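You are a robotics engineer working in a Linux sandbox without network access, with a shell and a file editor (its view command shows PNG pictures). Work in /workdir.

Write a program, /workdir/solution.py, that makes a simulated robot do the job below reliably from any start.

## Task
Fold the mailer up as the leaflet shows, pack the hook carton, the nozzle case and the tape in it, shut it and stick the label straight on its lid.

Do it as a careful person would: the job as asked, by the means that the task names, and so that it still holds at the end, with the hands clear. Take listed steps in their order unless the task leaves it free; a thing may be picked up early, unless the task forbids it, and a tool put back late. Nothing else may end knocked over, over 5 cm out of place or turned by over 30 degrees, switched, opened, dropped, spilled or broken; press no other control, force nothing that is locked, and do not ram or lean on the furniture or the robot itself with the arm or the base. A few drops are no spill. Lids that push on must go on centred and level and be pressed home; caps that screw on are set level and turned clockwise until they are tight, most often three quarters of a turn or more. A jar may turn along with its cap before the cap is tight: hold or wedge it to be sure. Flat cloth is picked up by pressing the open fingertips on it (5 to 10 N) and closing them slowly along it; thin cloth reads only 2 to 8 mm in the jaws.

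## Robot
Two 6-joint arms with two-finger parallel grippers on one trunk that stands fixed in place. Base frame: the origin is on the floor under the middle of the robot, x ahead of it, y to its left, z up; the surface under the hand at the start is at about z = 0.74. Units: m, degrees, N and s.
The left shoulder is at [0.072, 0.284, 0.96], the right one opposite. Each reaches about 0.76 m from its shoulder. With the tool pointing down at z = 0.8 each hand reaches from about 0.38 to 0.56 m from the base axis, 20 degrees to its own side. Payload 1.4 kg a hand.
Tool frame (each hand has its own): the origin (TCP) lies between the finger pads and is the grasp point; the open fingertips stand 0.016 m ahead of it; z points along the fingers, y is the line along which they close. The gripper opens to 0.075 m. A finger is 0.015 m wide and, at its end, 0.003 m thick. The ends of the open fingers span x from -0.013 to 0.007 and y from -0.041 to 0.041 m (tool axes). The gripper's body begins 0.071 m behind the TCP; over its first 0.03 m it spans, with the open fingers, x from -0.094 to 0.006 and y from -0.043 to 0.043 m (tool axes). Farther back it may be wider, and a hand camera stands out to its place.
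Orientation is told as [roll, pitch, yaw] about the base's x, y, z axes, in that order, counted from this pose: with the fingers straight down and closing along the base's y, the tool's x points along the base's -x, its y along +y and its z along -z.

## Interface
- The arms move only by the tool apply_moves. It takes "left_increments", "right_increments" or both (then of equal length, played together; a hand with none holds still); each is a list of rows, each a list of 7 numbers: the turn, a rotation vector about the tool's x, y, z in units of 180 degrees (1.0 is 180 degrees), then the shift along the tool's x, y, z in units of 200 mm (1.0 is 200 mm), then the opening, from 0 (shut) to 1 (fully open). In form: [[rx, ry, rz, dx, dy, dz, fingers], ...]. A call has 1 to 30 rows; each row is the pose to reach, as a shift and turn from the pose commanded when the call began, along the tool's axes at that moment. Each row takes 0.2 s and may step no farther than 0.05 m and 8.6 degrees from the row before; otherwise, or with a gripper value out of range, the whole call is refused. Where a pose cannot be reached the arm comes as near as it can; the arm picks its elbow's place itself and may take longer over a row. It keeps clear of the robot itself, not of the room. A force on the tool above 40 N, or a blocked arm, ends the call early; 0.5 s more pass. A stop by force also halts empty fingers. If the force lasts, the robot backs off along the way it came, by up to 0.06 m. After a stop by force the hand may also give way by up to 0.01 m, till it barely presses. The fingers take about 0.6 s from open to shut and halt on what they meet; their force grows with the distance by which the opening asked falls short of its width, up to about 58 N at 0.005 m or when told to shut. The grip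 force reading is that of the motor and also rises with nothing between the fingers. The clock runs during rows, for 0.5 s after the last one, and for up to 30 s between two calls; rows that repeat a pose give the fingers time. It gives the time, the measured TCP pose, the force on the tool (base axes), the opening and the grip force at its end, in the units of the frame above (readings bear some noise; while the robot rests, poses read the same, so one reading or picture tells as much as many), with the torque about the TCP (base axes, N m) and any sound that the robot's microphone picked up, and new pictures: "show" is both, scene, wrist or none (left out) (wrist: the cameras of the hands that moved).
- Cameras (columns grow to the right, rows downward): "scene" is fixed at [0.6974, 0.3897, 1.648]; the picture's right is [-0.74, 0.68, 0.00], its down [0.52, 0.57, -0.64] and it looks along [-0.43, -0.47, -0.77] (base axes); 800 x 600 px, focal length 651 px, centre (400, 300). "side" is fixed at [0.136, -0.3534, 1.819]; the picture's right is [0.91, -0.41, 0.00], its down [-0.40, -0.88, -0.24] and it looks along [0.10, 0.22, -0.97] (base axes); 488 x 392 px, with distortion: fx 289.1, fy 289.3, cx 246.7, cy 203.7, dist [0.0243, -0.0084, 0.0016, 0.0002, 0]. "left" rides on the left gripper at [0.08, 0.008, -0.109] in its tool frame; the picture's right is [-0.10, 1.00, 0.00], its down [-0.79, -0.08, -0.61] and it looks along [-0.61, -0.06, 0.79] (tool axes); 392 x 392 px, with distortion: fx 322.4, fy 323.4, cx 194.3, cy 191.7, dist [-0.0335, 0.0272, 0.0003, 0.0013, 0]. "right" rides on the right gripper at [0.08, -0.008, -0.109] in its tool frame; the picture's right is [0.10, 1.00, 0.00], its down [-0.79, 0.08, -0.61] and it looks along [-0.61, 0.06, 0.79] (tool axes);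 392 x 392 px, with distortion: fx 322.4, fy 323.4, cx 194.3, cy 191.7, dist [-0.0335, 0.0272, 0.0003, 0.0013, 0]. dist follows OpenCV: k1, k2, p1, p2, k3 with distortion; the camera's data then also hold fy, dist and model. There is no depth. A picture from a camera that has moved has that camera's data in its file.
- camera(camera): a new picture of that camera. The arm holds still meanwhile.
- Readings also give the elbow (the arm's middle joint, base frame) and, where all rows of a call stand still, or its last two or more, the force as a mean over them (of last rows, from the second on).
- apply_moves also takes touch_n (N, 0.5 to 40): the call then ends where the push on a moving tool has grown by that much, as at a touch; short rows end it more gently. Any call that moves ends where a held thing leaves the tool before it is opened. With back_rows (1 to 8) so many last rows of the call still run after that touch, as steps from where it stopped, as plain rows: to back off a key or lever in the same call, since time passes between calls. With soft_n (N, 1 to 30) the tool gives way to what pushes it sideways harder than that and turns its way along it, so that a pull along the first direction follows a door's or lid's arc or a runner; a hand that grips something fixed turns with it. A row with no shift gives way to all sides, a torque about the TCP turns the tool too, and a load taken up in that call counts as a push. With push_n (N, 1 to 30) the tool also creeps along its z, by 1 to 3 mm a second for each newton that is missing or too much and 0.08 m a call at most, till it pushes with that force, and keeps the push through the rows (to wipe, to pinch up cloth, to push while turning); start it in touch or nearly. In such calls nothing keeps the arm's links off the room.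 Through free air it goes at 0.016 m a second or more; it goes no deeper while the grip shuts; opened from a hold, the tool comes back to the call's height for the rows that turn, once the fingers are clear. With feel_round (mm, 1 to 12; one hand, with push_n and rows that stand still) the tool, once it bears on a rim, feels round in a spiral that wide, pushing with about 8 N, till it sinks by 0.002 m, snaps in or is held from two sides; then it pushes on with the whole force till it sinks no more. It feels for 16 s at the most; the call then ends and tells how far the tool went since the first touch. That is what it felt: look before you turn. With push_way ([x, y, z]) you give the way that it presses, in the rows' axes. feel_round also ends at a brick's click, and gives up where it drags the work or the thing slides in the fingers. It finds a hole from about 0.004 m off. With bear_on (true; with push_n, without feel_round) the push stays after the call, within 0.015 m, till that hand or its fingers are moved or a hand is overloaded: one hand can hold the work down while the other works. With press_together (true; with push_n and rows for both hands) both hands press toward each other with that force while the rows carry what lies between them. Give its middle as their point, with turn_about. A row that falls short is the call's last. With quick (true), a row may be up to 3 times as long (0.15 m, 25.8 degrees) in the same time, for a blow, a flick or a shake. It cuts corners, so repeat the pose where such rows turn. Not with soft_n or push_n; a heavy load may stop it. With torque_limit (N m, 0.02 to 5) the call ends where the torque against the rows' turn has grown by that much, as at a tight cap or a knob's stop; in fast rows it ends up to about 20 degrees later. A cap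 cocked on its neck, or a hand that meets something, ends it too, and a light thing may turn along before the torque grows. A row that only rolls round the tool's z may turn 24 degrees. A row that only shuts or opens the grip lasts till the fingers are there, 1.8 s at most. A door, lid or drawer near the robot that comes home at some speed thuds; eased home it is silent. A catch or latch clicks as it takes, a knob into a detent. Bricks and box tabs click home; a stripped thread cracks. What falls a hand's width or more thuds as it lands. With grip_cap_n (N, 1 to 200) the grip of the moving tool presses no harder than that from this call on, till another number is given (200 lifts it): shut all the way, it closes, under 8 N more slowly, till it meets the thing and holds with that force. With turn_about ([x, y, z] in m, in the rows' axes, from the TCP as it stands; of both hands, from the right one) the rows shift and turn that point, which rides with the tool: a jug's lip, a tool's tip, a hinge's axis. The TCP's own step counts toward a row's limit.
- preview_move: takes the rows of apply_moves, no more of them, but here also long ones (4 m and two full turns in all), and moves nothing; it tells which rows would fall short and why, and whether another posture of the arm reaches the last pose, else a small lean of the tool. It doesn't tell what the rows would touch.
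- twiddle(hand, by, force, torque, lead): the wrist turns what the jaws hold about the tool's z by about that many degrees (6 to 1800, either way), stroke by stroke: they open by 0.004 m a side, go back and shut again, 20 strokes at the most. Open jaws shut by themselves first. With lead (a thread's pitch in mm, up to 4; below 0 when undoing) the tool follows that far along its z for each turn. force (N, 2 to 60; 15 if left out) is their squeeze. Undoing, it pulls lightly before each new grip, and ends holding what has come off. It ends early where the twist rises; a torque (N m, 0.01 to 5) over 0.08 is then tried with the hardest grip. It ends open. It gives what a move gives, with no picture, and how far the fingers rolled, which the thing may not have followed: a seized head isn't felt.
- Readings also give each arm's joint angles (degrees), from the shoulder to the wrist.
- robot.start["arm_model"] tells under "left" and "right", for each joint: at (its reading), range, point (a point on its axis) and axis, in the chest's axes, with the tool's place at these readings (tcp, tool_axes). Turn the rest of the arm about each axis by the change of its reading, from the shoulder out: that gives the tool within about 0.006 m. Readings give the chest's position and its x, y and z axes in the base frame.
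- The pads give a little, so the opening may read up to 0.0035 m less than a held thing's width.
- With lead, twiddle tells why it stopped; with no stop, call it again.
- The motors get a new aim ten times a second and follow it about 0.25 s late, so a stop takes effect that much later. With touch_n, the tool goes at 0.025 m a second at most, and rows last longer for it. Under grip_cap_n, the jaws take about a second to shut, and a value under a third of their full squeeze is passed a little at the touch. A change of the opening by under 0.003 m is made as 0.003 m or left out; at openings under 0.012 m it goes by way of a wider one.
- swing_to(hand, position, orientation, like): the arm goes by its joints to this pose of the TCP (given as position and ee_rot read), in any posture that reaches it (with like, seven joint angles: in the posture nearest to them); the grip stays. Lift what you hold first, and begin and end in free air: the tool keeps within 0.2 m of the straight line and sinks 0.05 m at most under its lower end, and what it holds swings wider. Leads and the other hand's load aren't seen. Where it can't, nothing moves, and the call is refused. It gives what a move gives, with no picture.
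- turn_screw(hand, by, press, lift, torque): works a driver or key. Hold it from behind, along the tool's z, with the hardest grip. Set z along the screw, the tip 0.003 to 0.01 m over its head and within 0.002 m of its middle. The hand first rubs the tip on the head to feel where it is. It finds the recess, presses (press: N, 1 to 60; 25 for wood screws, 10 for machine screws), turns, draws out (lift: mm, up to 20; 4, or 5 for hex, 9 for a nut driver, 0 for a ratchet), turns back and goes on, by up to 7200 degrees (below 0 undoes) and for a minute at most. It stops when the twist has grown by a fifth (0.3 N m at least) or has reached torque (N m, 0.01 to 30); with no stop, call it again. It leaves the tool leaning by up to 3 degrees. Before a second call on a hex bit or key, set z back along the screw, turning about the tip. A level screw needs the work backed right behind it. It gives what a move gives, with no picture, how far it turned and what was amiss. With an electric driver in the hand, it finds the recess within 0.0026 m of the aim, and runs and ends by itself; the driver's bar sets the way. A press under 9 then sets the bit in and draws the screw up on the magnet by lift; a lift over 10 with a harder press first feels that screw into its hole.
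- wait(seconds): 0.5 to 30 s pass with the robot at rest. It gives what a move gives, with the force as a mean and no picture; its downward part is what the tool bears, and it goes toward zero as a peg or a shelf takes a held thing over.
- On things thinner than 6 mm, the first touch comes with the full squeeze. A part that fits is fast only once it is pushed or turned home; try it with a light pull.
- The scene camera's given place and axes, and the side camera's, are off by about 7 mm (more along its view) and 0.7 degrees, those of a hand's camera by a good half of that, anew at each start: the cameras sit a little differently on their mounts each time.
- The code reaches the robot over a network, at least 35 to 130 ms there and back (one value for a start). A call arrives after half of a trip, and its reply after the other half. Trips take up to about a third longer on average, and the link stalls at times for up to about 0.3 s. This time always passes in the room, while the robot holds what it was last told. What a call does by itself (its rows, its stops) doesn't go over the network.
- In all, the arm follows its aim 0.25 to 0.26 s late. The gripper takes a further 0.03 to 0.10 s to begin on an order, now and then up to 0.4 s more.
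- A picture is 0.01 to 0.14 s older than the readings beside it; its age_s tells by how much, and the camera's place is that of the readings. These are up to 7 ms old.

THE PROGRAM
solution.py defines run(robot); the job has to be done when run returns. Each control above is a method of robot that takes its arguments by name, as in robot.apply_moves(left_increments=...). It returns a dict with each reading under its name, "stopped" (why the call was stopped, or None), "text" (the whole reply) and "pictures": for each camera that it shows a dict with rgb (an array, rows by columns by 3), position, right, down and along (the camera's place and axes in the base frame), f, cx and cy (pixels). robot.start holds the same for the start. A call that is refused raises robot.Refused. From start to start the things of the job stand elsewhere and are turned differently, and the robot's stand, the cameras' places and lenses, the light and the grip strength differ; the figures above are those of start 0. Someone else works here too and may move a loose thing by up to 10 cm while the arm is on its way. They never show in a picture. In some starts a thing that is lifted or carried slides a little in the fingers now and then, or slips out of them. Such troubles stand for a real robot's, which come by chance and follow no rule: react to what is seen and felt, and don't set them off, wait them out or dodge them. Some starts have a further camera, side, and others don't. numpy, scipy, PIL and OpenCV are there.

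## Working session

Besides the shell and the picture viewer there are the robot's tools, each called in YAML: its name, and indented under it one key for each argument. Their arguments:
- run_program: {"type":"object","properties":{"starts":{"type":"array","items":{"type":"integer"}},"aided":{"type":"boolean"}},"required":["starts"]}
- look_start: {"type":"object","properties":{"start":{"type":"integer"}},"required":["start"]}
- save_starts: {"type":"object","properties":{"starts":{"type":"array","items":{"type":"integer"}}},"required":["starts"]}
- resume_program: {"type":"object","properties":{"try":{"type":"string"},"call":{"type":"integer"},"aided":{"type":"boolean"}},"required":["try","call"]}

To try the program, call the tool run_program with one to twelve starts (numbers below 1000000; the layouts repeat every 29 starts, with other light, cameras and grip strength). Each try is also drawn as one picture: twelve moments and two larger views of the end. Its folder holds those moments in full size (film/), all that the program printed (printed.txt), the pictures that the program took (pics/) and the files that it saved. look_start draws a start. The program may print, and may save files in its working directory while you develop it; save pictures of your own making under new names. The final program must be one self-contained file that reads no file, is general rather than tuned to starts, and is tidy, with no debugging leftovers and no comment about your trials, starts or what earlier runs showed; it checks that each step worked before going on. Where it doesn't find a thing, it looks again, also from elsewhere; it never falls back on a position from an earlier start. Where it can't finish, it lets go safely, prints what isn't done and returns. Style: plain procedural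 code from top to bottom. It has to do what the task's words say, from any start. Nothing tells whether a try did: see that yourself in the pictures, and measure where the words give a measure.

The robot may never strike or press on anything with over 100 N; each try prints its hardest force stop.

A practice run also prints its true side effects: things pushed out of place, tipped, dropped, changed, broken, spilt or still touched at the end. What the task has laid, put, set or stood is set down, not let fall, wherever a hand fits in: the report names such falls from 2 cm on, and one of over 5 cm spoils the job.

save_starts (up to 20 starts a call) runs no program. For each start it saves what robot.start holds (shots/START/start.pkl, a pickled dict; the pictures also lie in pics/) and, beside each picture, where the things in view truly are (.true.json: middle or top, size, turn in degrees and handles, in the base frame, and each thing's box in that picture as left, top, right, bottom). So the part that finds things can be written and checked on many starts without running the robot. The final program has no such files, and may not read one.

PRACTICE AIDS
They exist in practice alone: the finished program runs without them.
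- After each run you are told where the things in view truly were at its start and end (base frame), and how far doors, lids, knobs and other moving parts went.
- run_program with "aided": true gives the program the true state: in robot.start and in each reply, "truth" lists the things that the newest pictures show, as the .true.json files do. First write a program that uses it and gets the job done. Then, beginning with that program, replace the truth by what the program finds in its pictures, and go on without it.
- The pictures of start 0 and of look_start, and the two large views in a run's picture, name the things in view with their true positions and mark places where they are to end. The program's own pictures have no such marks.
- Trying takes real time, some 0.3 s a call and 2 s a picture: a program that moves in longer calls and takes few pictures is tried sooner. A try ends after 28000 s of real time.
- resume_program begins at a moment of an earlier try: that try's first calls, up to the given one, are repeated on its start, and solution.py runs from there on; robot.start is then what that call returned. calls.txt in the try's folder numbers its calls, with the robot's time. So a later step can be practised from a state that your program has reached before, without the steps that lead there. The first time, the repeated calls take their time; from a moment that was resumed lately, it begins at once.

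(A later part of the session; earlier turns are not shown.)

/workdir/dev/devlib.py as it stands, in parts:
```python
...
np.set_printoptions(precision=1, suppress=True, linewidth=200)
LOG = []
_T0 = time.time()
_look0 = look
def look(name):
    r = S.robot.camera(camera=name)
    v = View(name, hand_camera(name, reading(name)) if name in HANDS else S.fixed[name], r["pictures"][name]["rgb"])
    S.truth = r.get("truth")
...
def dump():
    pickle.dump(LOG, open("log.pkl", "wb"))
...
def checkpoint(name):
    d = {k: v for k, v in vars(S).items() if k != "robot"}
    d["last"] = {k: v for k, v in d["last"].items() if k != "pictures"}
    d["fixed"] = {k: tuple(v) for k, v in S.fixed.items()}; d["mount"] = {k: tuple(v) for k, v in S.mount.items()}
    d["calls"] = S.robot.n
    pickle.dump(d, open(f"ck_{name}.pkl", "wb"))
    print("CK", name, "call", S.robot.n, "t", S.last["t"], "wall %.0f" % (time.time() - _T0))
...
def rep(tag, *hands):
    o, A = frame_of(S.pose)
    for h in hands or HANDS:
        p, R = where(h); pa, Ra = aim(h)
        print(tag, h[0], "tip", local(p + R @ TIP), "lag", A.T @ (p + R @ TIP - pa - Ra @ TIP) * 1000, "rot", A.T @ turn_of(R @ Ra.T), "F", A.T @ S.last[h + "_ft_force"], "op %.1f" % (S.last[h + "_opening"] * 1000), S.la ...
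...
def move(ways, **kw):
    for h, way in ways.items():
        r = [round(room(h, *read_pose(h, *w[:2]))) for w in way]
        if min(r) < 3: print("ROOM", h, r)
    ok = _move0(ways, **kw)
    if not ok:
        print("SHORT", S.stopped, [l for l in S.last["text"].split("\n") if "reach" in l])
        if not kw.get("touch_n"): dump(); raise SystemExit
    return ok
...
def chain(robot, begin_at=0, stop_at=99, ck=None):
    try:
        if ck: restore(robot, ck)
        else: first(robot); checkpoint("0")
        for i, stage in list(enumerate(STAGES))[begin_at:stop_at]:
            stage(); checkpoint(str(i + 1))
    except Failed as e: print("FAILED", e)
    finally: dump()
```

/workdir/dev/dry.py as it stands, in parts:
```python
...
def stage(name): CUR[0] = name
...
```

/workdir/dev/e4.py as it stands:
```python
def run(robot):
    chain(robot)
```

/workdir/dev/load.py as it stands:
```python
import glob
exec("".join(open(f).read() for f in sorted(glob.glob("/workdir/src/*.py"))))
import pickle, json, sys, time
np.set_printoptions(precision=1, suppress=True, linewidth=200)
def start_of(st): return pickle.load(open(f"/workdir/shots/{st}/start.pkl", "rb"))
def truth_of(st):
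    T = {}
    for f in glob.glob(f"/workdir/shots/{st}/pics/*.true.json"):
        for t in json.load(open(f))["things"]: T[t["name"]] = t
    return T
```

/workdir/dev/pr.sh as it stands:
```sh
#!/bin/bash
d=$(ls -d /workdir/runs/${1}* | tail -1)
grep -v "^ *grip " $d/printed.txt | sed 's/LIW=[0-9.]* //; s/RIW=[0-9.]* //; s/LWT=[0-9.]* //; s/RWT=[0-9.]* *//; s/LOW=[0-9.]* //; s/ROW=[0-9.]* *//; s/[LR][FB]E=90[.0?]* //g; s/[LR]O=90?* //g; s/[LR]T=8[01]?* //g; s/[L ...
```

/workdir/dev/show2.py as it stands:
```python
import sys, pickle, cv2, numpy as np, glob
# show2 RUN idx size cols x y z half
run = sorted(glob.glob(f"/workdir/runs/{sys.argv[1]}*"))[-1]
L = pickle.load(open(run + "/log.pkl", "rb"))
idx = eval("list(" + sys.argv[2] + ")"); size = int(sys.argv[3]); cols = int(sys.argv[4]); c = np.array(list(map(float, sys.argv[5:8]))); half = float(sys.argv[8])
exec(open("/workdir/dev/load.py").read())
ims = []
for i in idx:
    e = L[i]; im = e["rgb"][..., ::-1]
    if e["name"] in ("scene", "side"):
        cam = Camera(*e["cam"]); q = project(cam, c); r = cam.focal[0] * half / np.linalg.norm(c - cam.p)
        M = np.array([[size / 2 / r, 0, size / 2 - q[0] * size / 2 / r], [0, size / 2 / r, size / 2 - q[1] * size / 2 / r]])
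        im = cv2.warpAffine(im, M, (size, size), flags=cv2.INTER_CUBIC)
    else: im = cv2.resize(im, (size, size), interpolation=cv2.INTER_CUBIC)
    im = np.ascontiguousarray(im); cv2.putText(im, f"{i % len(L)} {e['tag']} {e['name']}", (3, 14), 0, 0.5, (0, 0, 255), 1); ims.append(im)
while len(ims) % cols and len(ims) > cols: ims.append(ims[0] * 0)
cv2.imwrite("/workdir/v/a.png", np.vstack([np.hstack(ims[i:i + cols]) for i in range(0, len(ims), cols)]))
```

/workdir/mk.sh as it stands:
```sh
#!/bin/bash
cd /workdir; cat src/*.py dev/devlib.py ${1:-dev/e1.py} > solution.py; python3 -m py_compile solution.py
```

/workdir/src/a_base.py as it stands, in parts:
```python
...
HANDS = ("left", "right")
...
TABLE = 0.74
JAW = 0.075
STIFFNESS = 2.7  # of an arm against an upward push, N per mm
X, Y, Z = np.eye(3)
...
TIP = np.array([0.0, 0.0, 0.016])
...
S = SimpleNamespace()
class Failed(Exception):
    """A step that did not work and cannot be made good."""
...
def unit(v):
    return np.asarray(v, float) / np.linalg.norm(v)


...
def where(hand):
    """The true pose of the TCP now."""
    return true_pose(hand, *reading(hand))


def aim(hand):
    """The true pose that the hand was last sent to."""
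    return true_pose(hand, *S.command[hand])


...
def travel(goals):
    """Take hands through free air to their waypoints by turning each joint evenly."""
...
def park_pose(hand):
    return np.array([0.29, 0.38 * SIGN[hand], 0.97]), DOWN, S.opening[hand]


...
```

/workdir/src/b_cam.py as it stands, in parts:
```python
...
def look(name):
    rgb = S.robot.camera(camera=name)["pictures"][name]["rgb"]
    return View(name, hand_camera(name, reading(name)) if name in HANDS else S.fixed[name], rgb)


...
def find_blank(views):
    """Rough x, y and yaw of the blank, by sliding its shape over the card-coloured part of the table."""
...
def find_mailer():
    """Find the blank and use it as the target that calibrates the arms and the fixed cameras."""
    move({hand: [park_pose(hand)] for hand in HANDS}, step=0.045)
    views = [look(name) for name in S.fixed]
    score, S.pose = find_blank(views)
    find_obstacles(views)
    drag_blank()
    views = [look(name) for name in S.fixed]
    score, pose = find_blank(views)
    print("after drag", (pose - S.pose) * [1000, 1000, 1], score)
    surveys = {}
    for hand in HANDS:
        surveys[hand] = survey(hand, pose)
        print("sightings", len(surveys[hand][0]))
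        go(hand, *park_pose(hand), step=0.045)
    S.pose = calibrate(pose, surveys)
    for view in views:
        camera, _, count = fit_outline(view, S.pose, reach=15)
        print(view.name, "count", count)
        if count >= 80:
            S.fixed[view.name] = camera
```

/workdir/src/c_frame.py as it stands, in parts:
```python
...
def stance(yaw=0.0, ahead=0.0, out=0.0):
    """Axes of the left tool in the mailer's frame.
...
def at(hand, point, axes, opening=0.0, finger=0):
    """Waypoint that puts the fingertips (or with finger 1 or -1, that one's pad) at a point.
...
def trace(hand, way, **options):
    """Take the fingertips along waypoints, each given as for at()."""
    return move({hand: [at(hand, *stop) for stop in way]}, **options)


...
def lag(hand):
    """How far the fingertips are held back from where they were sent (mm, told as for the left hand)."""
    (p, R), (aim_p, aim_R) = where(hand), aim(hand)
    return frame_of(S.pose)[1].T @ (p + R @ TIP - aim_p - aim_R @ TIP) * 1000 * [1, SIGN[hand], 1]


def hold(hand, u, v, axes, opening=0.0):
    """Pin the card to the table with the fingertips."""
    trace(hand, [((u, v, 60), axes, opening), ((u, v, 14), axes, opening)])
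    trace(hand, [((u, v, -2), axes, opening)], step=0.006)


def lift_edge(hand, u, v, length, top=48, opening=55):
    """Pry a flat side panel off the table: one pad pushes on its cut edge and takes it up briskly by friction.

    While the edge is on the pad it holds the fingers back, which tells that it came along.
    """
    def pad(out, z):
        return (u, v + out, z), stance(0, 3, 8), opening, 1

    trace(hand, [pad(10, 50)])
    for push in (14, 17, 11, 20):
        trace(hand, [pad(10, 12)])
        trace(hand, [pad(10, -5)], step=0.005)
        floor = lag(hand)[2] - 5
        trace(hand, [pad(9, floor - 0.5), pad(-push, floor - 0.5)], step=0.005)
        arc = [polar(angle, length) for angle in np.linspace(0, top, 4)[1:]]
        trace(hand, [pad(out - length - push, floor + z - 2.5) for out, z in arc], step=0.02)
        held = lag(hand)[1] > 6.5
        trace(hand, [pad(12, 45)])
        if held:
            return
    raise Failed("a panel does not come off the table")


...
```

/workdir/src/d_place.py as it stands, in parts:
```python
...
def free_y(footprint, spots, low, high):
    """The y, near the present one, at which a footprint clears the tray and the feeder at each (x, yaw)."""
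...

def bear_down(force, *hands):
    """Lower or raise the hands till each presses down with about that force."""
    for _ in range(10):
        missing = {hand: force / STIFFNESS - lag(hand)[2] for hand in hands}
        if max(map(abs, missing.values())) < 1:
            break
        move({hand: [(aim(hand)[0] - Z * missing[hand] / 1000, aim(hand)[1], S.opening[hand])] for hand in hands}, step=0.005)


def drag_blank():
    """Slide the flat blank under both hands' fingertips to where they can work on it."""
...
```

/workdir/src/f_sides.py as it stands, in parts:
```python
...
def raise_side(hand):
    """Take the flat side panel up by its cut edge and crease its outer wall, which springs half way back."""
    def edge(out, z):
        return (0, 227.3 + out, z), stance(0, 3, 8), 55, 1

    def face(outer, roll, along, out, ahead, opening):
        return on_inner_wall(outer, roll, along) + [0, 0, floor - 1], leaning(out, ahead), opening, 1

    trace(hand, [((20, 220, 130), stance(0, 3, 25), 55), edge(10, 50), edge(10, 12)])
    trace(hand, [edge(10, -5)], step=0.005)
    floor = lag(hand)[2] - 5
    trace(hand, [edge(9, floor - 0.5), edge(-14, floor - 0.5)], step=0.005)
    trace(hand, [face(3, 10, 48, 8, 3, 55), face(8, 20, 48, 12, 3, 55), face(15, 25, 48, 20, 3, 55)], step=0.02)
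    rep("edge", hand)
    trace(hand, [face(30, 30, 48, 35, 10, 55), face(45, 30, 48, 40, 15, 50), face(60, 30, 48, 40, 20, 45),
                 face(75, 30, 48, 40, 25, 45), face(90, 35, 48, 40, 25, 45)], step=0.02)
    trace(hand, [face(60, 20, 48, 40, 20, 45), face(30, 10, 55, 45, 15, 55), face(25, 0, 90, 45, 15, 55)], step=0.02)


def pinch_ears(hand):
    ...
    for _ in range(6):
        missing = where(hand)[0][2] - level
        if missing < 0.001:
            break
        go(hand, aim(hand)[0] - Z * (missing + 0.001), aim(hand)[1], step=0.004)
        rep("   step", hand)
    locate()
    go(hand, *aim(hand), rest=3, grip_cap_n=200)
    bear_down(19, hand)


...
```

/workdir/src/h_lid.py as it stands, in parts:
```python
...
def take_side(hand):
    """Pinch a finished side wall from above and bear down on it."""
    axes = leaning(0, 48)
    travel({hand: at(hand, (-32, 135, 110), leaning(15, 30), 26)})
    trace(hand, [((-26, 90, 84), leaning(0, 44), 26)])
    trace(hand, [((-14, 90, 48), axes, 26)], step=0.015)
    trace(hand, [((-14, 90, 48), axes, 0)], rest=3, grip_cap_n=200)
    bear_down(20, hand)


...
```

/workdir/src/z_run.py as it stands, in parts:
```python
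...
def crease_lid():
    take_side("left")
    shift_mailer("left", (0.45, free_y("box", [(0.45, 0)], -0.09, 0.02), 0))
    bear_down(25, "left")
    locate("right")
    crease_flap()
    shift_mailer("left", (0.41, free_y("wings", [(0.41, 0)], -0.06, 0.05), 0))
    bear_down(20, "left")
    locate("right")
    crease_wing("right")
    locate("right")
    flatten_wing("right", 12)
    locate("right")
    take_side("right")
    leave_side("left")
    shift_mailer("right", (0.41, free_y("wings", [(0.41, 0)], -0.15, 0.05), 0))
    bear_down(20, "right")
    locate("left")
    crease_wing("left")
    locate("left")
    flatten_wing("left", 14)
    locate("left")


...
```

View /workdir/runs/114_start1/film.png

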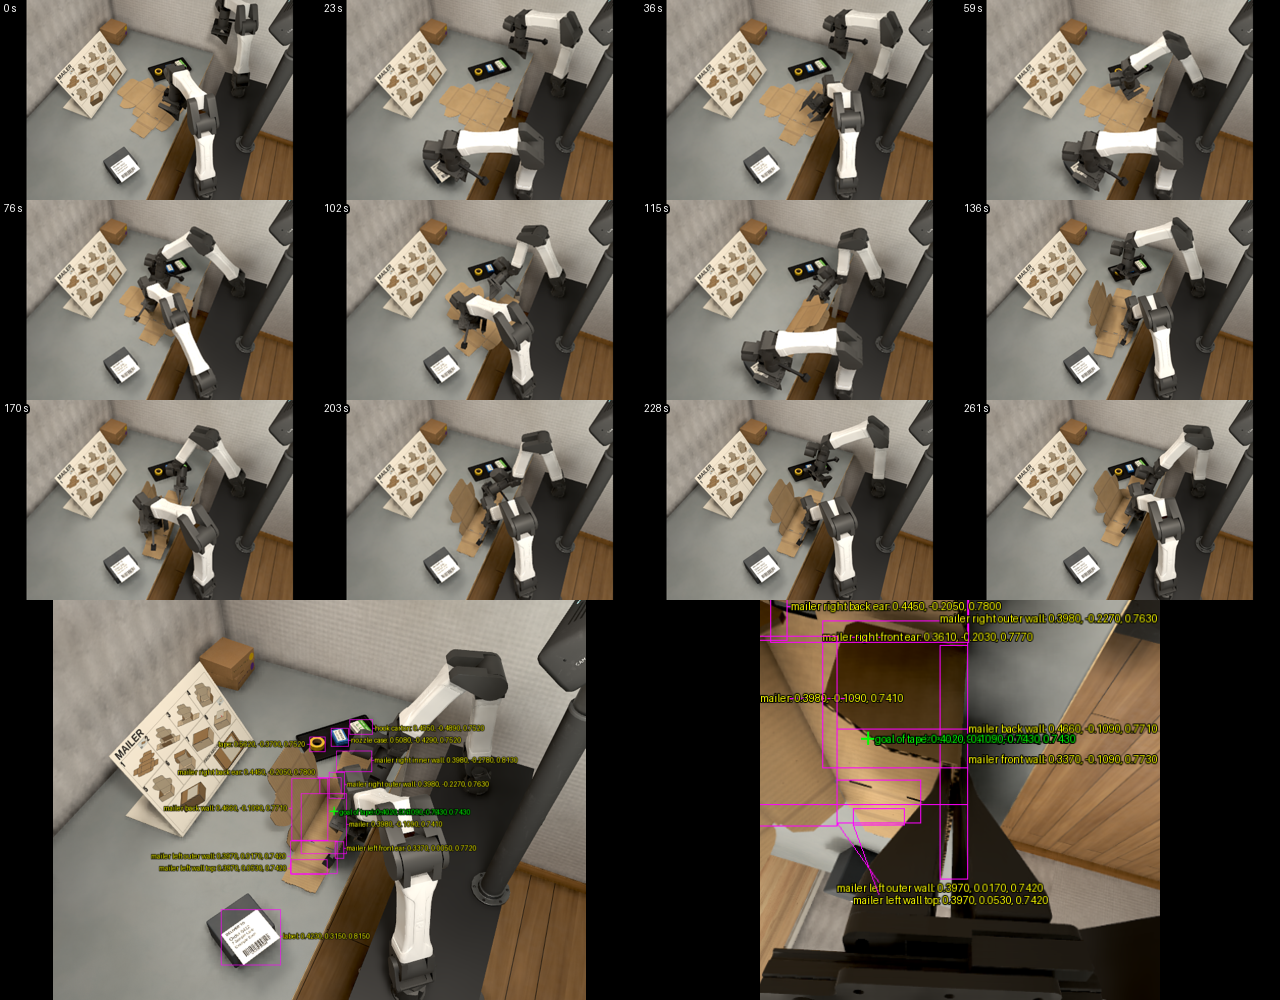

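```bash
cd /workdir && python3 - <<'E'
import re
def sub(f,a,b,c=1):
    s=open(f).read(); assert a in s,(f,a); open(f,'w').write(s.replace(a,b,c))
f="src/d_place.py"
s=open(f).read(); s=s[:s.index("def bear_down")]+'''def drag_blank(goal):
    """Slide the flat blank to a new pose under both hands' fingertips."""
    start, axes = S.pose, stance(-90, 5, 15)
    along = {hand: np.clip(370 - 1000 * at(hand, (0, 115, 0), axes)[0][0], -75, 85) for hand in HANDS}
    travel({hand: at(hand, (along[hand], 115, 70), axes) for hand in HANDS})
    move({hand: [at(hand, (along[hand], 115, 14), axes)] for hand in HANDS}, step=0.01)
    bear_down(12, *HANDS)
    rep("down")
    goal = goal + np.r_[0.012 * unit(goal[:2] - start[:2]), 0]
    for S.pose in np.linspace(start, goal, int(np.abs((goal - start) / [0.04, 0.04, 8]).max()) + 2)[1:]:
        ways = {}
        for hand in HANDS:
            p, R, _ = at(hand, (along[hand], 115, 0), axes)
            ways[hand] = [(np.r_[p[:2], aim(hand)[0][2]], R, 0)]
        move(ways, step=0.01, swing=3)
        rep("dragged")
        bear_down(12, *HANDS)
    move({hand: [(aim(hand)[0] + Z * 0.02, aim(hand)[1], 0), at(hand, (along[hand], 115, 90), axes)] for hand in HANDS}, step=0.02)
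    travel({hand: park_pose(hand) for hand in HANDS})
'''
open(f,"w").write(s)
f="src/c_frame.py"
sub(f,'''def hold(hand, u, v, axes, opening=0.0):
    """Pin the card to the table with the fingertips."""
    trace(hand, [((u, v, 60), axes, opening), ((u, v, 14), axes, opening)])
    trace(hand, [((u, v, -2), axes, opening)], step=0.006)
''','''def tip_height(hand):
    p, R = where(hand)
    return ((p + R @ TIP)[2] - TABLE) * 1000


def bear_down(force, *hands):
    """Lower or raise the hands till each presses down with about that force."""
    for _ in range(14):
        missing = {hand: force - S.last[hand + "_ft_force"][2] for hand in hands}
        if max(map(abs, missing.values())) < 2.5:
            break
        move({hand: [(aim(hand)[0] - Z * missing[hand] / STIFFNESS / 1000, aim(hand)[1], S.opening[hand])]
              for hand in hands}, step=0.005)


def hold(hand, u, v, axes):
    """Pin the card to the table with the fingertips."""
    travel({hand: at(hand, (u, v, 70), axes)})
    trace(hand, [((u, v, 14), axes)])
    trace(hand, [((u, v, 3), axes)], step=0.006)
    bear_down(13, hand)


def feel_table(hand, stop):
    """Press a fingertip on the table at this stop, and tell how far over the stop the table is felt (mm)."""
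    point, *rest = stop
    trace(hand, [(np.add(point, [0, 0, 12]), *rest)])
    trace(hand, [stop], step=0.005)
    start = tip_height(hand) - lag(hand)[2]
    bear_down(13, hand)
    return tip_height(hand) - start
''')
sub(f,'''        trace(hand, [pad(10, 12)])
        trace(hand, [pad(10, -5)], step=0.005)
        floor = lag(hand)[2] - 5
''','''        floor = feel_table(hand, pad(10, 0))
''')
sub(f,'''        held = lag(hand)[1] > 6.5
''','''        held = lag(hand)[1] > 6.5
        print("lift: floor %.1f held %.1f" % (floor, lag(hand)[1]))
''')
sub("src/f_sides.py",''', edge(10, 50), edge(10, 12)])
    trace(hand, [edge(10, -5)], step=0.005)
    floor = lag(hand)[2] - 5
''',''', edge(10, 50)])
    floor = feel_table(hand, edge(10, 0))
''')
sub("src/a_base.py","STIFFNESS = 2.7  # of an arm against an upward push, N per mm","STIFFNESS = 4.5  # of an arm against an upward push at its stiffest, N per mm")
for f in ("src/f_sides.py","src/z_run.py","src/h_lid.py"):
    s=open(f).read(); s=s.replace("bear_down(19","bear_down(18").replace("bear_down(20","bear_down(18").replace("bear_down(25","bear_down(22"); open(f,"w").write(s)
sub("src/b_cam.py",'''    drag_blank()
    views = [look(name) for name in S.fixed]
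    score, pose = find_blank(views)
    print("after drag", (pose - S.pose) * [1000, 1000, 1], score)
''','''    x = np.clip(S.pose[0], 0.3, 0.35)
    goal = np.array([x, free_y("flat", [(x, 4)], -0.13, 0.1), 4])
    for _ in range(3):
        print("off goal", (S.pose - goal) * [1000, 1000, 1], score)
        if (np.abs(S.pose - goal) < [0.021, 0.016, 4.5]).all():
            break
        drag_blank(goal)
        views = [look(name) for name in S.fixed]
        score, S.pose = find_blank(views)
    pose = S.pose
''')
f="dev/devlib.py"
sub(f,'''        if not kw.get("touch_n"): dump(); raise SystemExit''','''        S.shorts = getattr(S, "shorts", 0) + 1
        if S.shorts > 5: raise Failed("too many stops")''')
sub(f,'''LOG = []
''','''LOG = []
_print0 = print; _OUT = []
def print(*a, **k):
    if not _OUT: _OUT.append(open("out.txt", "w"))
    _print0(*a, **k, file=_OUT[0], flush=True)
''')
sub(f,'''    except Failed as e: print("FAILED", e)
''','''    except Failed as e: print("FAILED", e); _print0("FAILED", e)
''')
sub(f,'''stage(); checkpoint(str(i + 1))''','''stage(); checkpoint(str(i + 1)); _print0(stage.__name__, S.robot.n, end="; ")''')
s=open("dev/pr.sh").read().replace("printed.txt","out.txt"); open("dev/pr.sh","w").write(s)
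E
./mk.sh dev/e4.py
```

```text
(no output)
```

run_program:
  starts: [1,12,17,21]
  aided: true

```text
start 1: the program ran to its end; ended at 784 s after 630 calls; force stops 0; side effects: order label is still touched; order box left dust is still touched; picture: runs/115_start1/film.png
truly, at the start (base frame, m): mailer middle [0.438, -0.13, 0.741], turned -101.0 degrees; hook carton middle [0.455, -0.489, 0.752], turned 142.0 degrees; mailer inside top [0.441, -0.13, 0.743], turned -101.0 degrees; nozzle case middle [0.508, -0.429, 0.752], turned 132.0 degrees; tape middle [0.562, -0.37, 0.752], turned -42.0 degrees; label middle [0.423, 0.315, 0.815], turned -117.0 degrees; mailer left front ear middle [0.377, -0.001, 0.741], turned to -0.0 degrees (shut 90.0, open 0.0); mailer front wall middle [0.353, -0.113, 0.741], turned to 0.0 degrees (shut 90.0, open 0.0); mailer left outer wall middle [0.462, -0.006, 0.741], turned to -0.0 degrees (shut 90.0, open 0.0); mailer left wall top middle [0.469, 0.029, 0.741], turned to 0.0 degrees (shut 90.0, open 0.0); mailer left inner wall middle [0.476, 0.064, 0.741], turned to 0.0 degrees (shut 90.0, open 0.0); mailer right front ear middle [0.332, -0.224, 0.741], turned to -0.0 degrees (shut 90.0, open 0.0); mailer left back ear middle [0.543, -0.035, 0.741], turned to 0.0 degrees (shut 90.0, open 0.0); mailer back wall middle [0.523, -0.147, 0.741], turned to -0.0 degrees (shut 90.0, open 0.0); mailer right outer wall middle [0.413, -0.253, 0.741], turned to -0.0 degrees (shut 90.0, open 0.0); label feeder middle [0.456, 0.298, 0.777], turned -117.0 degrees
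truly, at the end (base frame, m): mailer middle [0.263, -0.026, 0.727], turned -71.0 degrees; hook carton middle [0.243, 0.032, 0.726], turned -155.0 degrees; mailer inside top [0.266, -0.024, 0.73], turned -71.0 degrees; label middle [0.306, 0.379, 0.895], turned -180.0 degrees; label feeder middle [0.459, 0.3, 0.777], turned -117.0 degrees; order tray middle [0.508, -0.429, 0.746], turned 138.0 degrees; mailer right outer wall middle [0.277, -0.112, 0.773], turned to 89.6 degrees (shut 90.0, open 0.0); mailer left lid wing middle [0.2, 0.063, 0.825], turned to 86.5 degrees (shut 90.0, open 0.0); mailer left wall top middle [0.201, 0.058, 0.765], turned to 93.8 degrees (shut 90.0, open 0.0); mailer tuck flap middle [0.191, -0.016, 0.892], turned to 72.0 degrees (shut 90.0, open 0.0); mailer left outer wall middle [0.216, 0.061, 0.737], turned to 89.6 degrees (shut 90.0, open 0.0); mailer lid middle [0.245, -0.005, 0.853], turned to 1.1 degrees (shut 90.0, open 0.0); mailer back wall middle [0.29, -0.005, 0.781], turned to 89.7 degrees (shut 90.0, open 0.0); mailer front wall middle [0.204, -0.046, 0.729], turned to 89.5 degrees (shut 90.0, open 0.0)
truly, parts that move: mailer left front ear turns from 90 (shut) to 0 (open) degrees: -0 at the start, -0 to 141.2 on the way, 89.5 at the end; mailer front wall turns from 90 (shut) to 0 (open) degrees: 0 at the start, 0 to 114 on the way, 89.5 at the end; mailer left outer wall turns from 90 (shut) to 0 (open) degrees: -0 at the start, -0 to 93.3 on the way, 89.6 at the end; mailer left wall top turns from 90 (shut) to 0 (open) degrees: 0 at the start, 0 to 99 on the way, 93.8 at the end; mailer left inner wall turns from 90 (shut) to 0 (open) degrees: 0 at the start, 0 to 106.9 on the way, 85.6 at the end; mailer right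 front ear turns from 90 (shut) to 0 (open) degrees: -0 at the start, -0 to 143.8 on the way, 89.5 at the end; mailer left back ear turns from 90 (shut) to 0 (open) degrees: 0 at the start, 0 to 134.1 on the way, 89.5 at the end; mailer back wall turns from 90 (shut) to 0 (open) degrees: -0 at the start, -0.1 to 139.4 on the way, 89.7 at the end
raise_walls 165; prepare_sides 281; lock_sides 361; pack 419; crease_lid 549; close 594; label 630;

start 12: the program ran to its end; ended at 479 s after 383 calls; force stops 0; side effects: none; picture: runs/115_start12/film.png
truly, at the start (base frame, m): mailer middle [0.263, -0.085, 0.741], turned -113.0 degrees; hook carton middle [0.274, -0.362, 0.752], turned -14.0 degrees; mailer inside top [0.267, -0.086, 0.743], turned -113.0 degrees; nozzle case middle [0.249, -0.438, 0.752], turned -24.0 degrees; tape middle [0.223, -0.513, 0.752], turned 162.0 degrees; label middle [0.334, 0.3, 0.815], turned -65.0 degrees; mailer left outer wall middle [0.313, 0.031, 0.741], turned to -0.0 degrees (shut 90.0, open 0.0); mailer front wall middle [0.184, -0.05, 0.741], turned to 0.0 degrees (shut 90.0, open 0.0); mailer left front ear middle [0.23, 0.054, 0.741], turned to -0.0 degrees (shut 90.0, open 0.0); mailer back wall middle [0.343, -0.119, 0.741], turned to -0.0 degrees (shut 90.0, open 0.0); mailer left wall top middle [0.328, 0.064, 0.741], turned to 0.0 degrees (shut 90.0, open 0.0); mailer left back ear middle [0.386, -0.014, 0.741], turned to 0.0 degrees (shut 90.0, open 0.0); mailer left inner wall middle [0.342, 0.096, 0.741], turned to 0.0 degrees (shut 90.0, open 0.0); mailer right outer wall middle [0.213, -0.2, 0.741], turned to -0.0 degrees (shut 90.0, open 0.0); mailer right front ear middle [0.14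, -0.155, 0.741], turned to -0.0 degrees (shut 90.0, open 0.0); mailer right back ear middle [0.296, -0.223, 0.741], turned to 0.0 degrees (shut 90.0, open 0.0)
truly, at the end (base frame, m): mailer middle [0.422, -0.102, 0.741], turned -91.0 degrees; hook carton middle [0.297, -0.367, 0.752], turned -21.0 degrees; mailer inside top [0.426, -0.102, 0.743], turned -91.0 degrees; nozzle case middle [0.264, -0.44, 0.752], turned -31.0 degrees; tape middle [0.23, -0.512, 0.752], turned 155.0 degrees; label middle [0.334, 0.3, 0.815], turned -65.0 degrees; order tray middle [0.264, -0.44, 0.746], turned -25.0 degrees; label feeder middle [0.368, 0.316, 0.777], turned -65.0 degrees; mailer right wall top middle [0.42, -0.192, 0.807], turned to 80.8 degrees (shut 90.0, open 0.0); mailer right outer wall middle [0.42, -0.196, 0.774], turned to 89.6 degrees (shut 90.0, open 0.0); mailer right inner wall middle [0.42, -0.189, 0.776], turned to 98.5 degrees (shut 90.0, open 0.0); mailer right lid wing middle [0.483, -0.209, 0.859], turned to -15.7 degrees (shut 90.0, open 0.0); mailer right back ear middle [0.451, -0.193, 0.773], turned to 89.5 degrees (shut 90.0, open 0.0); mailer front wall middle [0.367, -0.101, 0.774], turned to 88.9 degrees (shut 90.0, open 0.0); mailer lid middle [0.478, -0.103, 0.859], turned to -0.4 degrees (shut 90.0, open 0.0); mailer tuck flap middle [0.481, -0.104, 0.94], turned to 0.0 degrees (shut 90.0, open 0.0)
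truly, parts that move: mailer left outer wall turns from 90 (shut) to 0 (open) degrees: -0 at the start, -0 to 93.3 on the way, 89.6 at the end; mailer front wall turns from 90 (shut) to 0 (open) degrees: 0 at the start, 0 to 114.4 on the way, 88.9 at the end; mailer left front ear turns from 90 (shut) to 0 (open) degrees: -0 at the start, -0 to 142.6 on the way, 89.5 at the end; mailer back wall turns from 90 (shut) to 0 (open) degrees: -0 at the start, -0.1 to 139.7 on the way, 90.6 at the end; mailer left wall top turns from 90 (shut) to 0 (open) degrees: 0 at the start, 0 to 98.7 on the way, 80.7 at the end; mailer left back ear turns from 90 (shut) to 0 (open) degrees: 0 at the start, -1.1 to 134.9 on the way, 89.5 at the end; mailer left inner wall turns from 90 (shut) to 0 (open) degrees: 0 at the start, 0 to 104.9 on the way, 98.6 at the end; mailer right outer wall turns from 90 (shut) to 0 (open) degrees: -0 at the start, -0 to 92.3 on the way, 89.6 at the end
raise_walls 181; prepare_sides 293; lock_sides 374; FAILED too many stops

start 17: the program ran to its end; ended at 391 s after 328 calls; force stops 0; side effects: order box left front ear is still touched; order box left back ear is still touched; order box right side is still touched; order box right inner is still touched; picture: runs/115_start17/film.png
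truly, at the start (base frame, m): mailer middle [0.383, 0.092, 0.741], turned -96.0 degrees; hook carton middle [0.351, -0.219, 0.752], turned 39.0 degrees; mailer inside top [0.387, 0.092, 0.743], turned -96.0 degrees; nozzle case middle [0.397, -0.285, 0.752], turned 29.0 degrees; tape middle [0.443, -0.351, 0.752], turned -145.0 degrees; label middle [0.444, 0.465, 0.815], turned -111.0 degrees; mailer right inner wall middle [0.361, -0.104, 0.741], turned to 0.0 degrees (shut 90.0, open 0.0); mailer right wall top middle [0.365, -0.069, 0.741], turned to 0.0 degrees (shut 90.0, open 0.0); mailer right outer wall middle [0.369, -0.033, 0.741], turned to -0.0 degrees (shut 90.0, open 0.0); mailer right front ear middle [0.285, -0.011, 0.741], turned to -0.0 degrees (shut 90.0, open 0.0); mailer front wall middle [0.297, 0.102, 0.741], turned to 0.0 degrees (shut 90.0, open 0.0); mailer right back ear middle [0.455, -0.03, 0.741], turned to 0.0 degrees (shut 90.0, open 0.0); order tray middle [0.397, -0.285, 0.746], turned 35.0 degrees; mailer left front ear middle [0.311, 0.215, 0.741], turned to -0.0 degrees (shut 90.0, open 0.0); mailer left outer wall middle [0.397, 0.217, 0.741], turned to -0.0 degrees (shut 90.0, open 0.0); mailer back wall middle [0.469, 0.083, 0.741], turned to -0.0 degrees (shut 90.0, open 0.0)
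truly, at the end (base frame, m): mailer middle [0.403, 0.06, 0.741], turned -90.0 degrees; hook carton middle [0.351, -0.219, 0.752], turned 39.0 degrees; mailer inside top [0.407, 0.06, 0.743], turned -90.0 degrees; nozzle case middle [0.397, -0.285, 0.752], turned 29.0 degrees; tape middle [0.443, -0.351, 0.752], turned -145.0 degrees; label middle [0.444, 0.465, 0.815], turned -111.0 degrees; mailer right inner wall middle [0.403, -0.02, 0.777], turned to 89.3 degrees (shut 90.0, open 0.0); mailer right outer wall middle [0.403, -0.033, 0.774], turned to 89.3 degrees (shut 90.0, open 0.0); mailer right front ear middle [0.372, -0.03, 0.773], turned to 89.4 degrees (shut 90.0, open 0.0); mailer left outer wall middle [0.403, 0.179, 0.762], turned to 39.2 degrees (shut 90.0, open 0.0); mailer left front ear middle [0.372, 0.15, 0.773], turned to 90.8 degrees (shut 90.0, open 0.0); mailer left back ear middle [0.434, 0.15, 0.774], turned to 90.6 degrees (shut 90.0, open 0.0); mailer right wall top middle [0.403, -0.03, 0.807], turned to 79.4 degrees (shut 90.0, open 0.0); mailer right back ear middle [0.434, -0.03, 0.774], turned to 89.4 degrees (shut 90.0, open 0.0); mailer left wall top middle [0.403, 0.207, 0.785], turned to 6.1 degrees (shut 90.0, open 0.0); mailer left inner wall middle [0.403, 0.231, 0.811], turned to 2.0 degrees (shut 90.0, open 0.0)
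truly, parts that move: mailer right inner wall turns from 90 (shut) to 0 (open) degrees: 0 at the start, -0.1 to 89.3 on the way, 89.3 at the end; mailer right wall top turns from 90 (shut) to 0 (open) degrees: 0 at the start, -0.1 to 99.1 on the way, 79.4 at the end; mailer right outer wall turns from 90 (shut) to 0 (open) degrees: -0 at the start, -0 to 91.8 on the way, 89.3 at the end; mailer right front ear turns from 90 (shut) to 0 (open) degrees: -0 at the start, -0 to 138.6 on the way, 89.4 at the end; mailer front wall turns from 90 (shut) to 0 (open) degrees: 0 at the start, -0.3 to 109.9 on the way, 89 at the end; mailer right back ear turns from 90 (shut) to 0 (open) degrees: 0 at the start, -13 to 134.3 on the way, 89.4 at the end; mailer left front ear turns from 90 (shut) to 0 (open) degrees: -0 at the start, -0 to 147.7 on the way, 90.8 at the end; mailer left outer wall turns from 90 (shut) to 0 (open) degrees: -0 at the start, -0 to 92.9 on the way, 39.2 at the end
raise_walls 162; prepare_sides 284; FAILED the right wall does not lock

start 21: the program ran to its end; ended at 761 s after 613 calls; force stops 1, the hardest at 45 N; side effects: order label is still touched; picture: runs/115_start21/film.png
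truly, at the start (base frame, m): mailer middle [0.261, -0.104, 0.741], turned -90.0 degrees; hook carton middle [0.291, -0.421, 0.752], turned 118.0 degrees; mailer inside top [0.265, -0.104, 0.743], turned -90.0 degrees; nozzle case middle [0.364, -0.388, 0.752], turned 108.0 degrees; tape middle [0.437, -0.356, 0.752], turned -66.0 degrees; label middle [0.331, 0.307, 0.815], turned -122.0 degrees; mailer left outer wall middle [0.26, 0.022, 0.741], turned to -0.0 degrees (shut 90.0, open 0.0); order tray middle [0.364, -0.388, 0.746], turned 114.0 degrees; mailer left back ear middle [0.345, 0.011, 0.741], turned to 0.0 degrees (shut 90.0, open 0.0); mailer left wall top middle [0.26, 0.058, 0.741], turned to 0.0 degrees (shut 90.0, open 0.0); mailer back wall middle [0.348, -0.103, 0.741], turned to -0.0 degrees (shut 90.0, open 0.0); mailer left front ear middle [0.175, 0.01, 0.741], turned to -0.0 degrees (shut 90.0, open 0.0); mailer front wall middle [0.175, -0.104, 0.741], turned to 0.0 degrees (shut 90.0, open 0.0); mailer right inner wall middle [0.262, -0.301, 0.741], turned to 0.0 degrees (shut 90.0, open 0.0); mailer left inner wall middle [0.26, 0.094, 0.741], turned to 0.0 degrees (shut 90.0, open 0.0); mailer right wall top middle [0.262, -0.265, 0.741], turned to 0.0 degrees (shut 90.0, open 0.0)
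truly, at the end (base frame, m): mailer middle [0.287, -0.063, 0.741], turned -73.0 degrees; hook carton middle [0.284, -0.001, 0.751], turned -163.0 degrees; mailer inside top [0.291, -0.061, 0.743], turned -73.0 degrees; nozzle case middle [0.305, -0.048, 0.751], turned -163.0 degrees; tape middle [0.329, -0.106, 0.751], turned -41.0 degrees; label middle [0.302, 0.384, 0.921], turned -178.0 degrees; label feeder middle [0.362, 0.29, 0.777], turned -123.0 degrees; order tray middle [0.364, -0.388, 0.746], turned 114.0 degrees; mailer right lid wing middle [0.333, -0.158, 0.844], turned to -15.5 degrees (shut 90.0, open 0.0); mailer right wall top middle [0.314, -0.149, 0.807], turned to 84.0 degrees (shut 90.0, open 0.0); mailer right outer wall middle [0.315, -0.152, 0.774], turned to 89.6 degrees (shut 90.0, open 0.0); mailer tuck flap middle [0.241, -0.077, 0.893], turned to -9.8 degrees (shut 90.0, open 0.0); mailer lid middle [0.298, -0.059, 0.839], turned to 50.3 degrees (shut 90.0, open 0.0); mailer front wall middle [0.235, -0.078, 0.774], turned to 89.4 degrees (shut 90.0, open 0.0); mailer left wall top middle [0.261, 0.024, 0.807], turned to 79.8 degrees (shut 90.0, open 0.0); mailer back wall middle [0.338, -0.047, 0.774], turned to 91.2 degrees (shut 90.0, open 0.0)
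truly, parts that move: mailer left outer wall turns from 90 (shut) to 0 (open) degrees: -0 at the start, -0 to 93.6 on the way, 89.7 at the end; mailer left back ear turns from 90 (shut) to 0 (open) degrees: 0 at the start, -1.4 to 135.3 on the way, 89.5 at the end; mailer left wall top turns from 90 (shut) to 0 (open) degrees: 0 at the start, -0.1 to 99 on the way, 79.8 at the end; mailer back wall turns from 90 (shut) to 0 (open) degrees: -0 at the start, -0 to 140.3 on the way, 91.2 at the end; mailer left front ear turns from 90 (shut) to 0 (open) degrees: -0 at the start, -0 to 153.4 on the way, 89.5 at the end; mailer front wall turns from 90 (shut) to 0 (open) degrees: 0 at the start, -0.1 to 113.1 on the way, 89.4 at the end; mailer right inner wall turns from 90 (shut) to 0 (open) degrees: 0 at the start, -0.1 to 106.7 on the way, 95.3 at the end; mailer left inner wall turns from 90 (shut) to 0 (open) degrees: 0 at the start, -0.2 to 110.5 on the way, 99.5 at the end
raise_walls 138; prepare_sides 253; lock_sides 335; pack 393; crease_lid 528; close 574; label 613;
```

```bash
cd /workdir; dev/pr.sh 115_start1/ 2>/dev/null | head -0; sed -i 's#^d=.*#d=$(ls -d /workdir/runs/${1} /workdir/runs/${1}_* 2>/dev/null | tail -1)#' dev/pr.sh; sed -i 's#^run = .*#run = (glob.glob(f"/workdir/runs/{sys.argv[1]}") + sorted(glob.glob(f"/workdir/runs/{sys.argv[1]}_*")))[0]#' dev/show.py dev/show2.py; dev/pr.sh 115_start1 | grep -v "^dragged\|^down\|^edge\|^ [lr] tip\|^ step"
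```

```text
off goal [ 80. -25. -16.] 2.4237445753254803
off goal [25. -5. -2.] 2.2584211613969827
off goal [10. -5. 0.] 2.2022134877947868
sightings 7
sightings 6
scene count 242
side count 260
start t93 moved [0. 0.] 0 tilt 0 
gauge [ 2.9 -0.8 -1. ] pose [ 368.9 -105.8 3. ]
CK 0 call 76 t 92.9 wall 140
take_ear:5 t107 moved [0. 0.] -1 tilt 0 
lift: floor -1.1 held 12.7
raise_back_wall:6 t141 moved [2.3 2.9] 0 tilt 0 back=22 RBE=27
raise_back_wall:19 t169 moved [ 5.3 17.5] -3 tilt 0 back=76 RBE=27? RW=-17
take_ear:5 t176 moved [0. 0.] 0 tilt 0 back=76 RBE=27? RW=-17
lift: floor -1.3 held 14.4
raise_front_wall:6 t212 moved [-10.1 8.2] 5 tilt 1 front=91 back=72 RFE=10 RBE=3 RW=-17?
CK 1 call 165 t 223.8 wall 425
prepare_side:1 t233 moved [ 2.9 -3.8] -1 tilt 0 front=82 back=72 RFE=10 RBE=3? RW=-17
prepare_side:3 t253 moved [1. 1.] 1 tilt 0 front=81 back=65 RFE=10 RBE=3? RW=-17?
prepare_side:5 t271 moved [ 2. -0.] 1 tilt 0 front=81 back=65 RFE=83 RBE=3? RW=-17?
prepare_side:7 t291 moved [0. 0.] -1 tilt 0 front=81 back=65 RFE=83 RBE=3? RW=-17? RO=43 RT=6
prepare_sides:6 t296 moved [6.9 2.2] 1 tilt 0 front=79 back=65? RFE=83 RBE=3? RW=-17? RO=41 RT=6
prepare_side:1 t310 moved [ 1. -1.] -1 tilt 0 front=79 back=64 RFE=83 RBE=73 RW=-17? RO=41 RT=6
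prepare_side:3 t329 moved [ 1. -0.] 0 tilt 0 front=79 back=62 RFE=83 RBE=73 RW=-17? RO=37 RT=6
prepare_side:5 t347 moved [ 4. -1.] -2 tilt 0 front=79 back=62 LFE=80 RFE=83 RBE=73 RW=-17? RO=37 RT=6
prepare_side:7 t370 moved [0. 0.] 0 tilt 0 front=79 back=62? LFE=80 LO=44 LT=4 RFE=83 RBE=73 RW=-17? RO=37 RT=6
CK 2 call 281 t 369.7 wall 894
lock_sides:2 t373 moved [-0.1 2. ] 1 tilt 0 front=89 back=62? LFE=85 LO=40 LT=4 RFE=84 RBE=73 RW=-17? RO=37 RT=6
pinch_ears:18 t383 moved [1. 1.] 0 tilt 0 front=89 back=77 LFE=84 LBE=77 LO=40 LT=4 RFE=83 RBE=73? RW=-17? RO=34 RT=6?
pinch_ears:30 t388 moved [2. 0.] -1 tilt 0 front=89 back=77? LBE=91 LO=35 LT=4 RFE=83 RBE=77 RW=-17? RO=30 RT=6
lock_sides:5 t398 moved [ 2. -0.9] 0 tilt 0 front=89 back=86 LO=35 LT=4 RFE=83? RBE=77? RW=-17? RO=30? RT=6
SOUND heard: click, click
slid LBE=91.2 LFE=91.4 RBE=89.8 RFE=89.8 
lock_sides:10 t427 moved [6. 1.2] 0 tilt 0 front=88 back=87 LO=35? LT=4 RW=-17 RI=99
SOUND heard: click, click
slid FW=88.1 LBE=89.8 LFE=89.8 RFE=89.6 
lock_sides:15 t453 moved [3. 0.1] -1 tilt 0 front=88? back=89 RW=-17 RI=98
CK 3 call 361 t 456.4 wall 1150
gripped r tip [ 57.8 -379.8 10.6] lag [ 0.4 -0.3 0.6] rot [0. 0.3 0. ] F [ 0.2 0.1 -0.5] op 47.3 
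pack:5 t481 moved [-2.2 3.9] -1 tilt 0 front=89 back=89 RW=-17 RI=98
 hook carton [10.5 48.6 11. ] yaw 0 tilt 0
 nozzle case [ 112.7 -316.5 12. ] yaw -45 tilt 0
 tape [ 163.6 -254.8 12. ] yaw -39 tilt 0
gripped r tip [ 116.4 -321.5 11.2] lag [ 0.8 -1.3 1.2] rot [-0.1 0. 0.1] F [-1.6 -0.4 2.8] op 39.8 
pack:5 t507 moved [0. 0.] 0 tilt 0 front=89 back=89 RW=-17 RI=98
 hook carton [10.3 51.6 11. ] yaw -1 tilt 0
 nozzle case [ 6.1 -1.7 11. ] yaw 0 tilt 0
 tape [ 163.6 -254.8 12. ] yaw -39 tilt 0
gripped r tip [ 168.4 -256.3 8.5] lag [ 0.9 -0.4 -1.5] rot [ 0.1 0.2 -0. ] F [ 0.1 -0.4 0. ] op 48.3 
pack:5 t531 moved [5.8 3.4] 9 tilt 0 front=89 back=90 RW=-17 RI=98
 hook carton [11.5 52.1 11. ] yaw -1 tilt 0
 nozzle case [ 8.4 3.1 11. ] yaw -2 tilt 0
 tape [ -7.8 -55.5 11. ] yaw -42 tilt 0
CK 4 call 419 t 533.9 wall 1257
crease_lid:4 t564 moved [ 12.9 -10.8] -1 tilt 1 front=89 back=90 LI=100 RW=-17 RI=98?
ROOM right [25, 17, 10, 2]
peak BW=87.1 FW=89.4 LBE=89.5 LFE=89.5 L=-41.4 RLW=-16.6 TF=133.6
crease_lid:8 t601 moved [12.9 -2.8] 0 tilt 2 front=89 back=91 LI=100 RW=-17 RI=98?
crease_lid:10 t619 moved [ 2. -0.] 0 tilt 2 front=89 back=91 LI=100 RW=50 RI=98?
squeezed LBE=89.5 LFE=89.5 L=-2.2 RLW=152.4 
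crease_lid:12 t630 moved [2. 1.] 1 tilt 3 front=89 back=91 LI=100 RW=81 RI=98?
crease_lid:17 t657 moved [11.9 6.2] 1 tilt 1 front=89 back=91 lid=-7 LT=79 LI=100 RW=81 RT=82 RI=98
crease_lid:19 t674 moved [ 2. -1.] -1 tilt 1 front=89 back=90 lid=-7? LW=50 LT=79 LI=100? RW=81 RT=82 RI=98
squeezed FW=88.8 LLW=139.5 L=-8.9 RBE=89.6 RFE=89.6 RLW=81.4 
crease_lid:21 t685 moved [ 3. -4.] -1 tilt 1 front=89 back=91 lid=-7? LW=74 LT=79 LI=100? RW=81 RT=82 RI=98
CK 5 call 549 t 685.3 wall 1758
close:3 t696 moved [-0.1 0.2] -1 tilt 0 front=89? back=91? lid=-7? flap=77 LW=74 LT=79 LI=100 RW=81 RT=82 RI=98
1 90 BW=90.5 LLW=74.3 L=-2.5 RBE=89.5 RLW=81.3 TF=98.7
5 102 BW=90.6 FW=89.2 LLW=74.3 RBE=89.5 RLW=81.3 TF=107.1
8 115 BW=90.7 FW=89.3 LLW=74.3 L=8.8 RBE=89.5 RLW=81.3 TF=117.9
14 118 BW=90.7 FW=89.3 LLW=74.3 L=11.5 RBE=89.5 RLW=81.3 TF=124.1
27 118 BW=90.8 FW=89.3 LLW=74.2 L=15.8 RLW=81.3 TF=134.1
40 118 BW=90.9 FW=89.3 LLW=74.9 L=20.9 RLW=81.3 TF=139.5
52 118 BW=91.0 FW=89.3 LLW=74.4 L=20.9 RLW=81.3 TF=146.9
63 118 BW=91.1 FW=89.3 LLW=74.2 L=20.8 RLW=81.3 TF=156.6
68 30 BW=91.2 FW=89.4 LLW=73.9 L=20.8 RLW=81.3 TF=145.2
72 12 BW=91.2 FW=89.4 LLW=73.2 L=10.6 RLW=80.6 TF=130.2
90 5 BW=90.9 FW=89.4 LLW=73.2 L=20.8 RBE=89.5 RLW=80.6 TF=137.9
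close:6 t728 moved [-65.8 -12.1] 6 tilt 0 front=89? back=91? lid=-7? flap=87 LW=73 LT=94 LI=86 RW=80 RT=82 RI=98
CK 6 call 594 t 728.3 wall 1869
scoop 35 20
under ([0.423, 0.315, 0.818], -117.0, 0, [0.814, 0.821]) [0.456, 0.298, 0.777]
up ([0.423, 0.311, 0.829], -117.0, 0, [0.814, 0.843]) [0.456, 0.298, 0.777]
shut ([0.428, 0.31, 0.824], -117.0, 0, [0.815, 0.833]) [0.461, 0.298, 0.777]
off ([0.42, 0.31, 0.864], -119.0, 50, [0.815, 0.913]) [0.459, 0.3, 0.777]
ROOM left [48, 36, 9, -19]
STOP out of reach
SHORT out of reach ['left hand out of reach, approached as far as the arm can: row 10 (row 10: joint 6 at its end (1 is at the shoulder); sh
ROOM left [-19]
STOP out of reach
SHORT out of reach ['left hand out of reach, approached as far as the arm can: row 1 (row 1: joint 6 at its end (1 is at the shoulder); shor
laid label off [90.3 84.6 19. ] yaw -86 tilt 84 z [ 29. 141.] lid 1.1 box [0.377, -0.116]
pinned label off [102.1 13.7 25. ] yaw -43 tilt 44 z [ 41. 138.] lid 20.8 box [0.374, -0.067]
ROOM left [-18]
STOP out of reach
SHORT out of reach ['left hand out of reach, approached as far as the arm can: row 1 (row 1: joint 6 at its end (1 is at the shoulder); shor
ROOM left [-24]
STOP out of reach
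SHORT out of reach ['left hand out of reach, approached as far as the arm can: row 2 (row 2: joint 6 at its end (1 is at the shoulder); shor
free label off [103.9 12.2 23. ] yaw -43 tilt 46 z [ 42. 135.] lid 21.0 box [0.373, -0.067]
ROOM left [-22]
STOP out of reach
SHORT out of reach ['left hand out of reach, approached as far as the arm can: row 1 (row 1: joint 6 at its end (1 is at the shoulder); shor
end ([0.306, 0.379, 0.895], -180.0, 88, [0.828, 0.963]) [0.459, 0.3, 0.777]
CK 7 call 630 t 783.9 wall 2059
```

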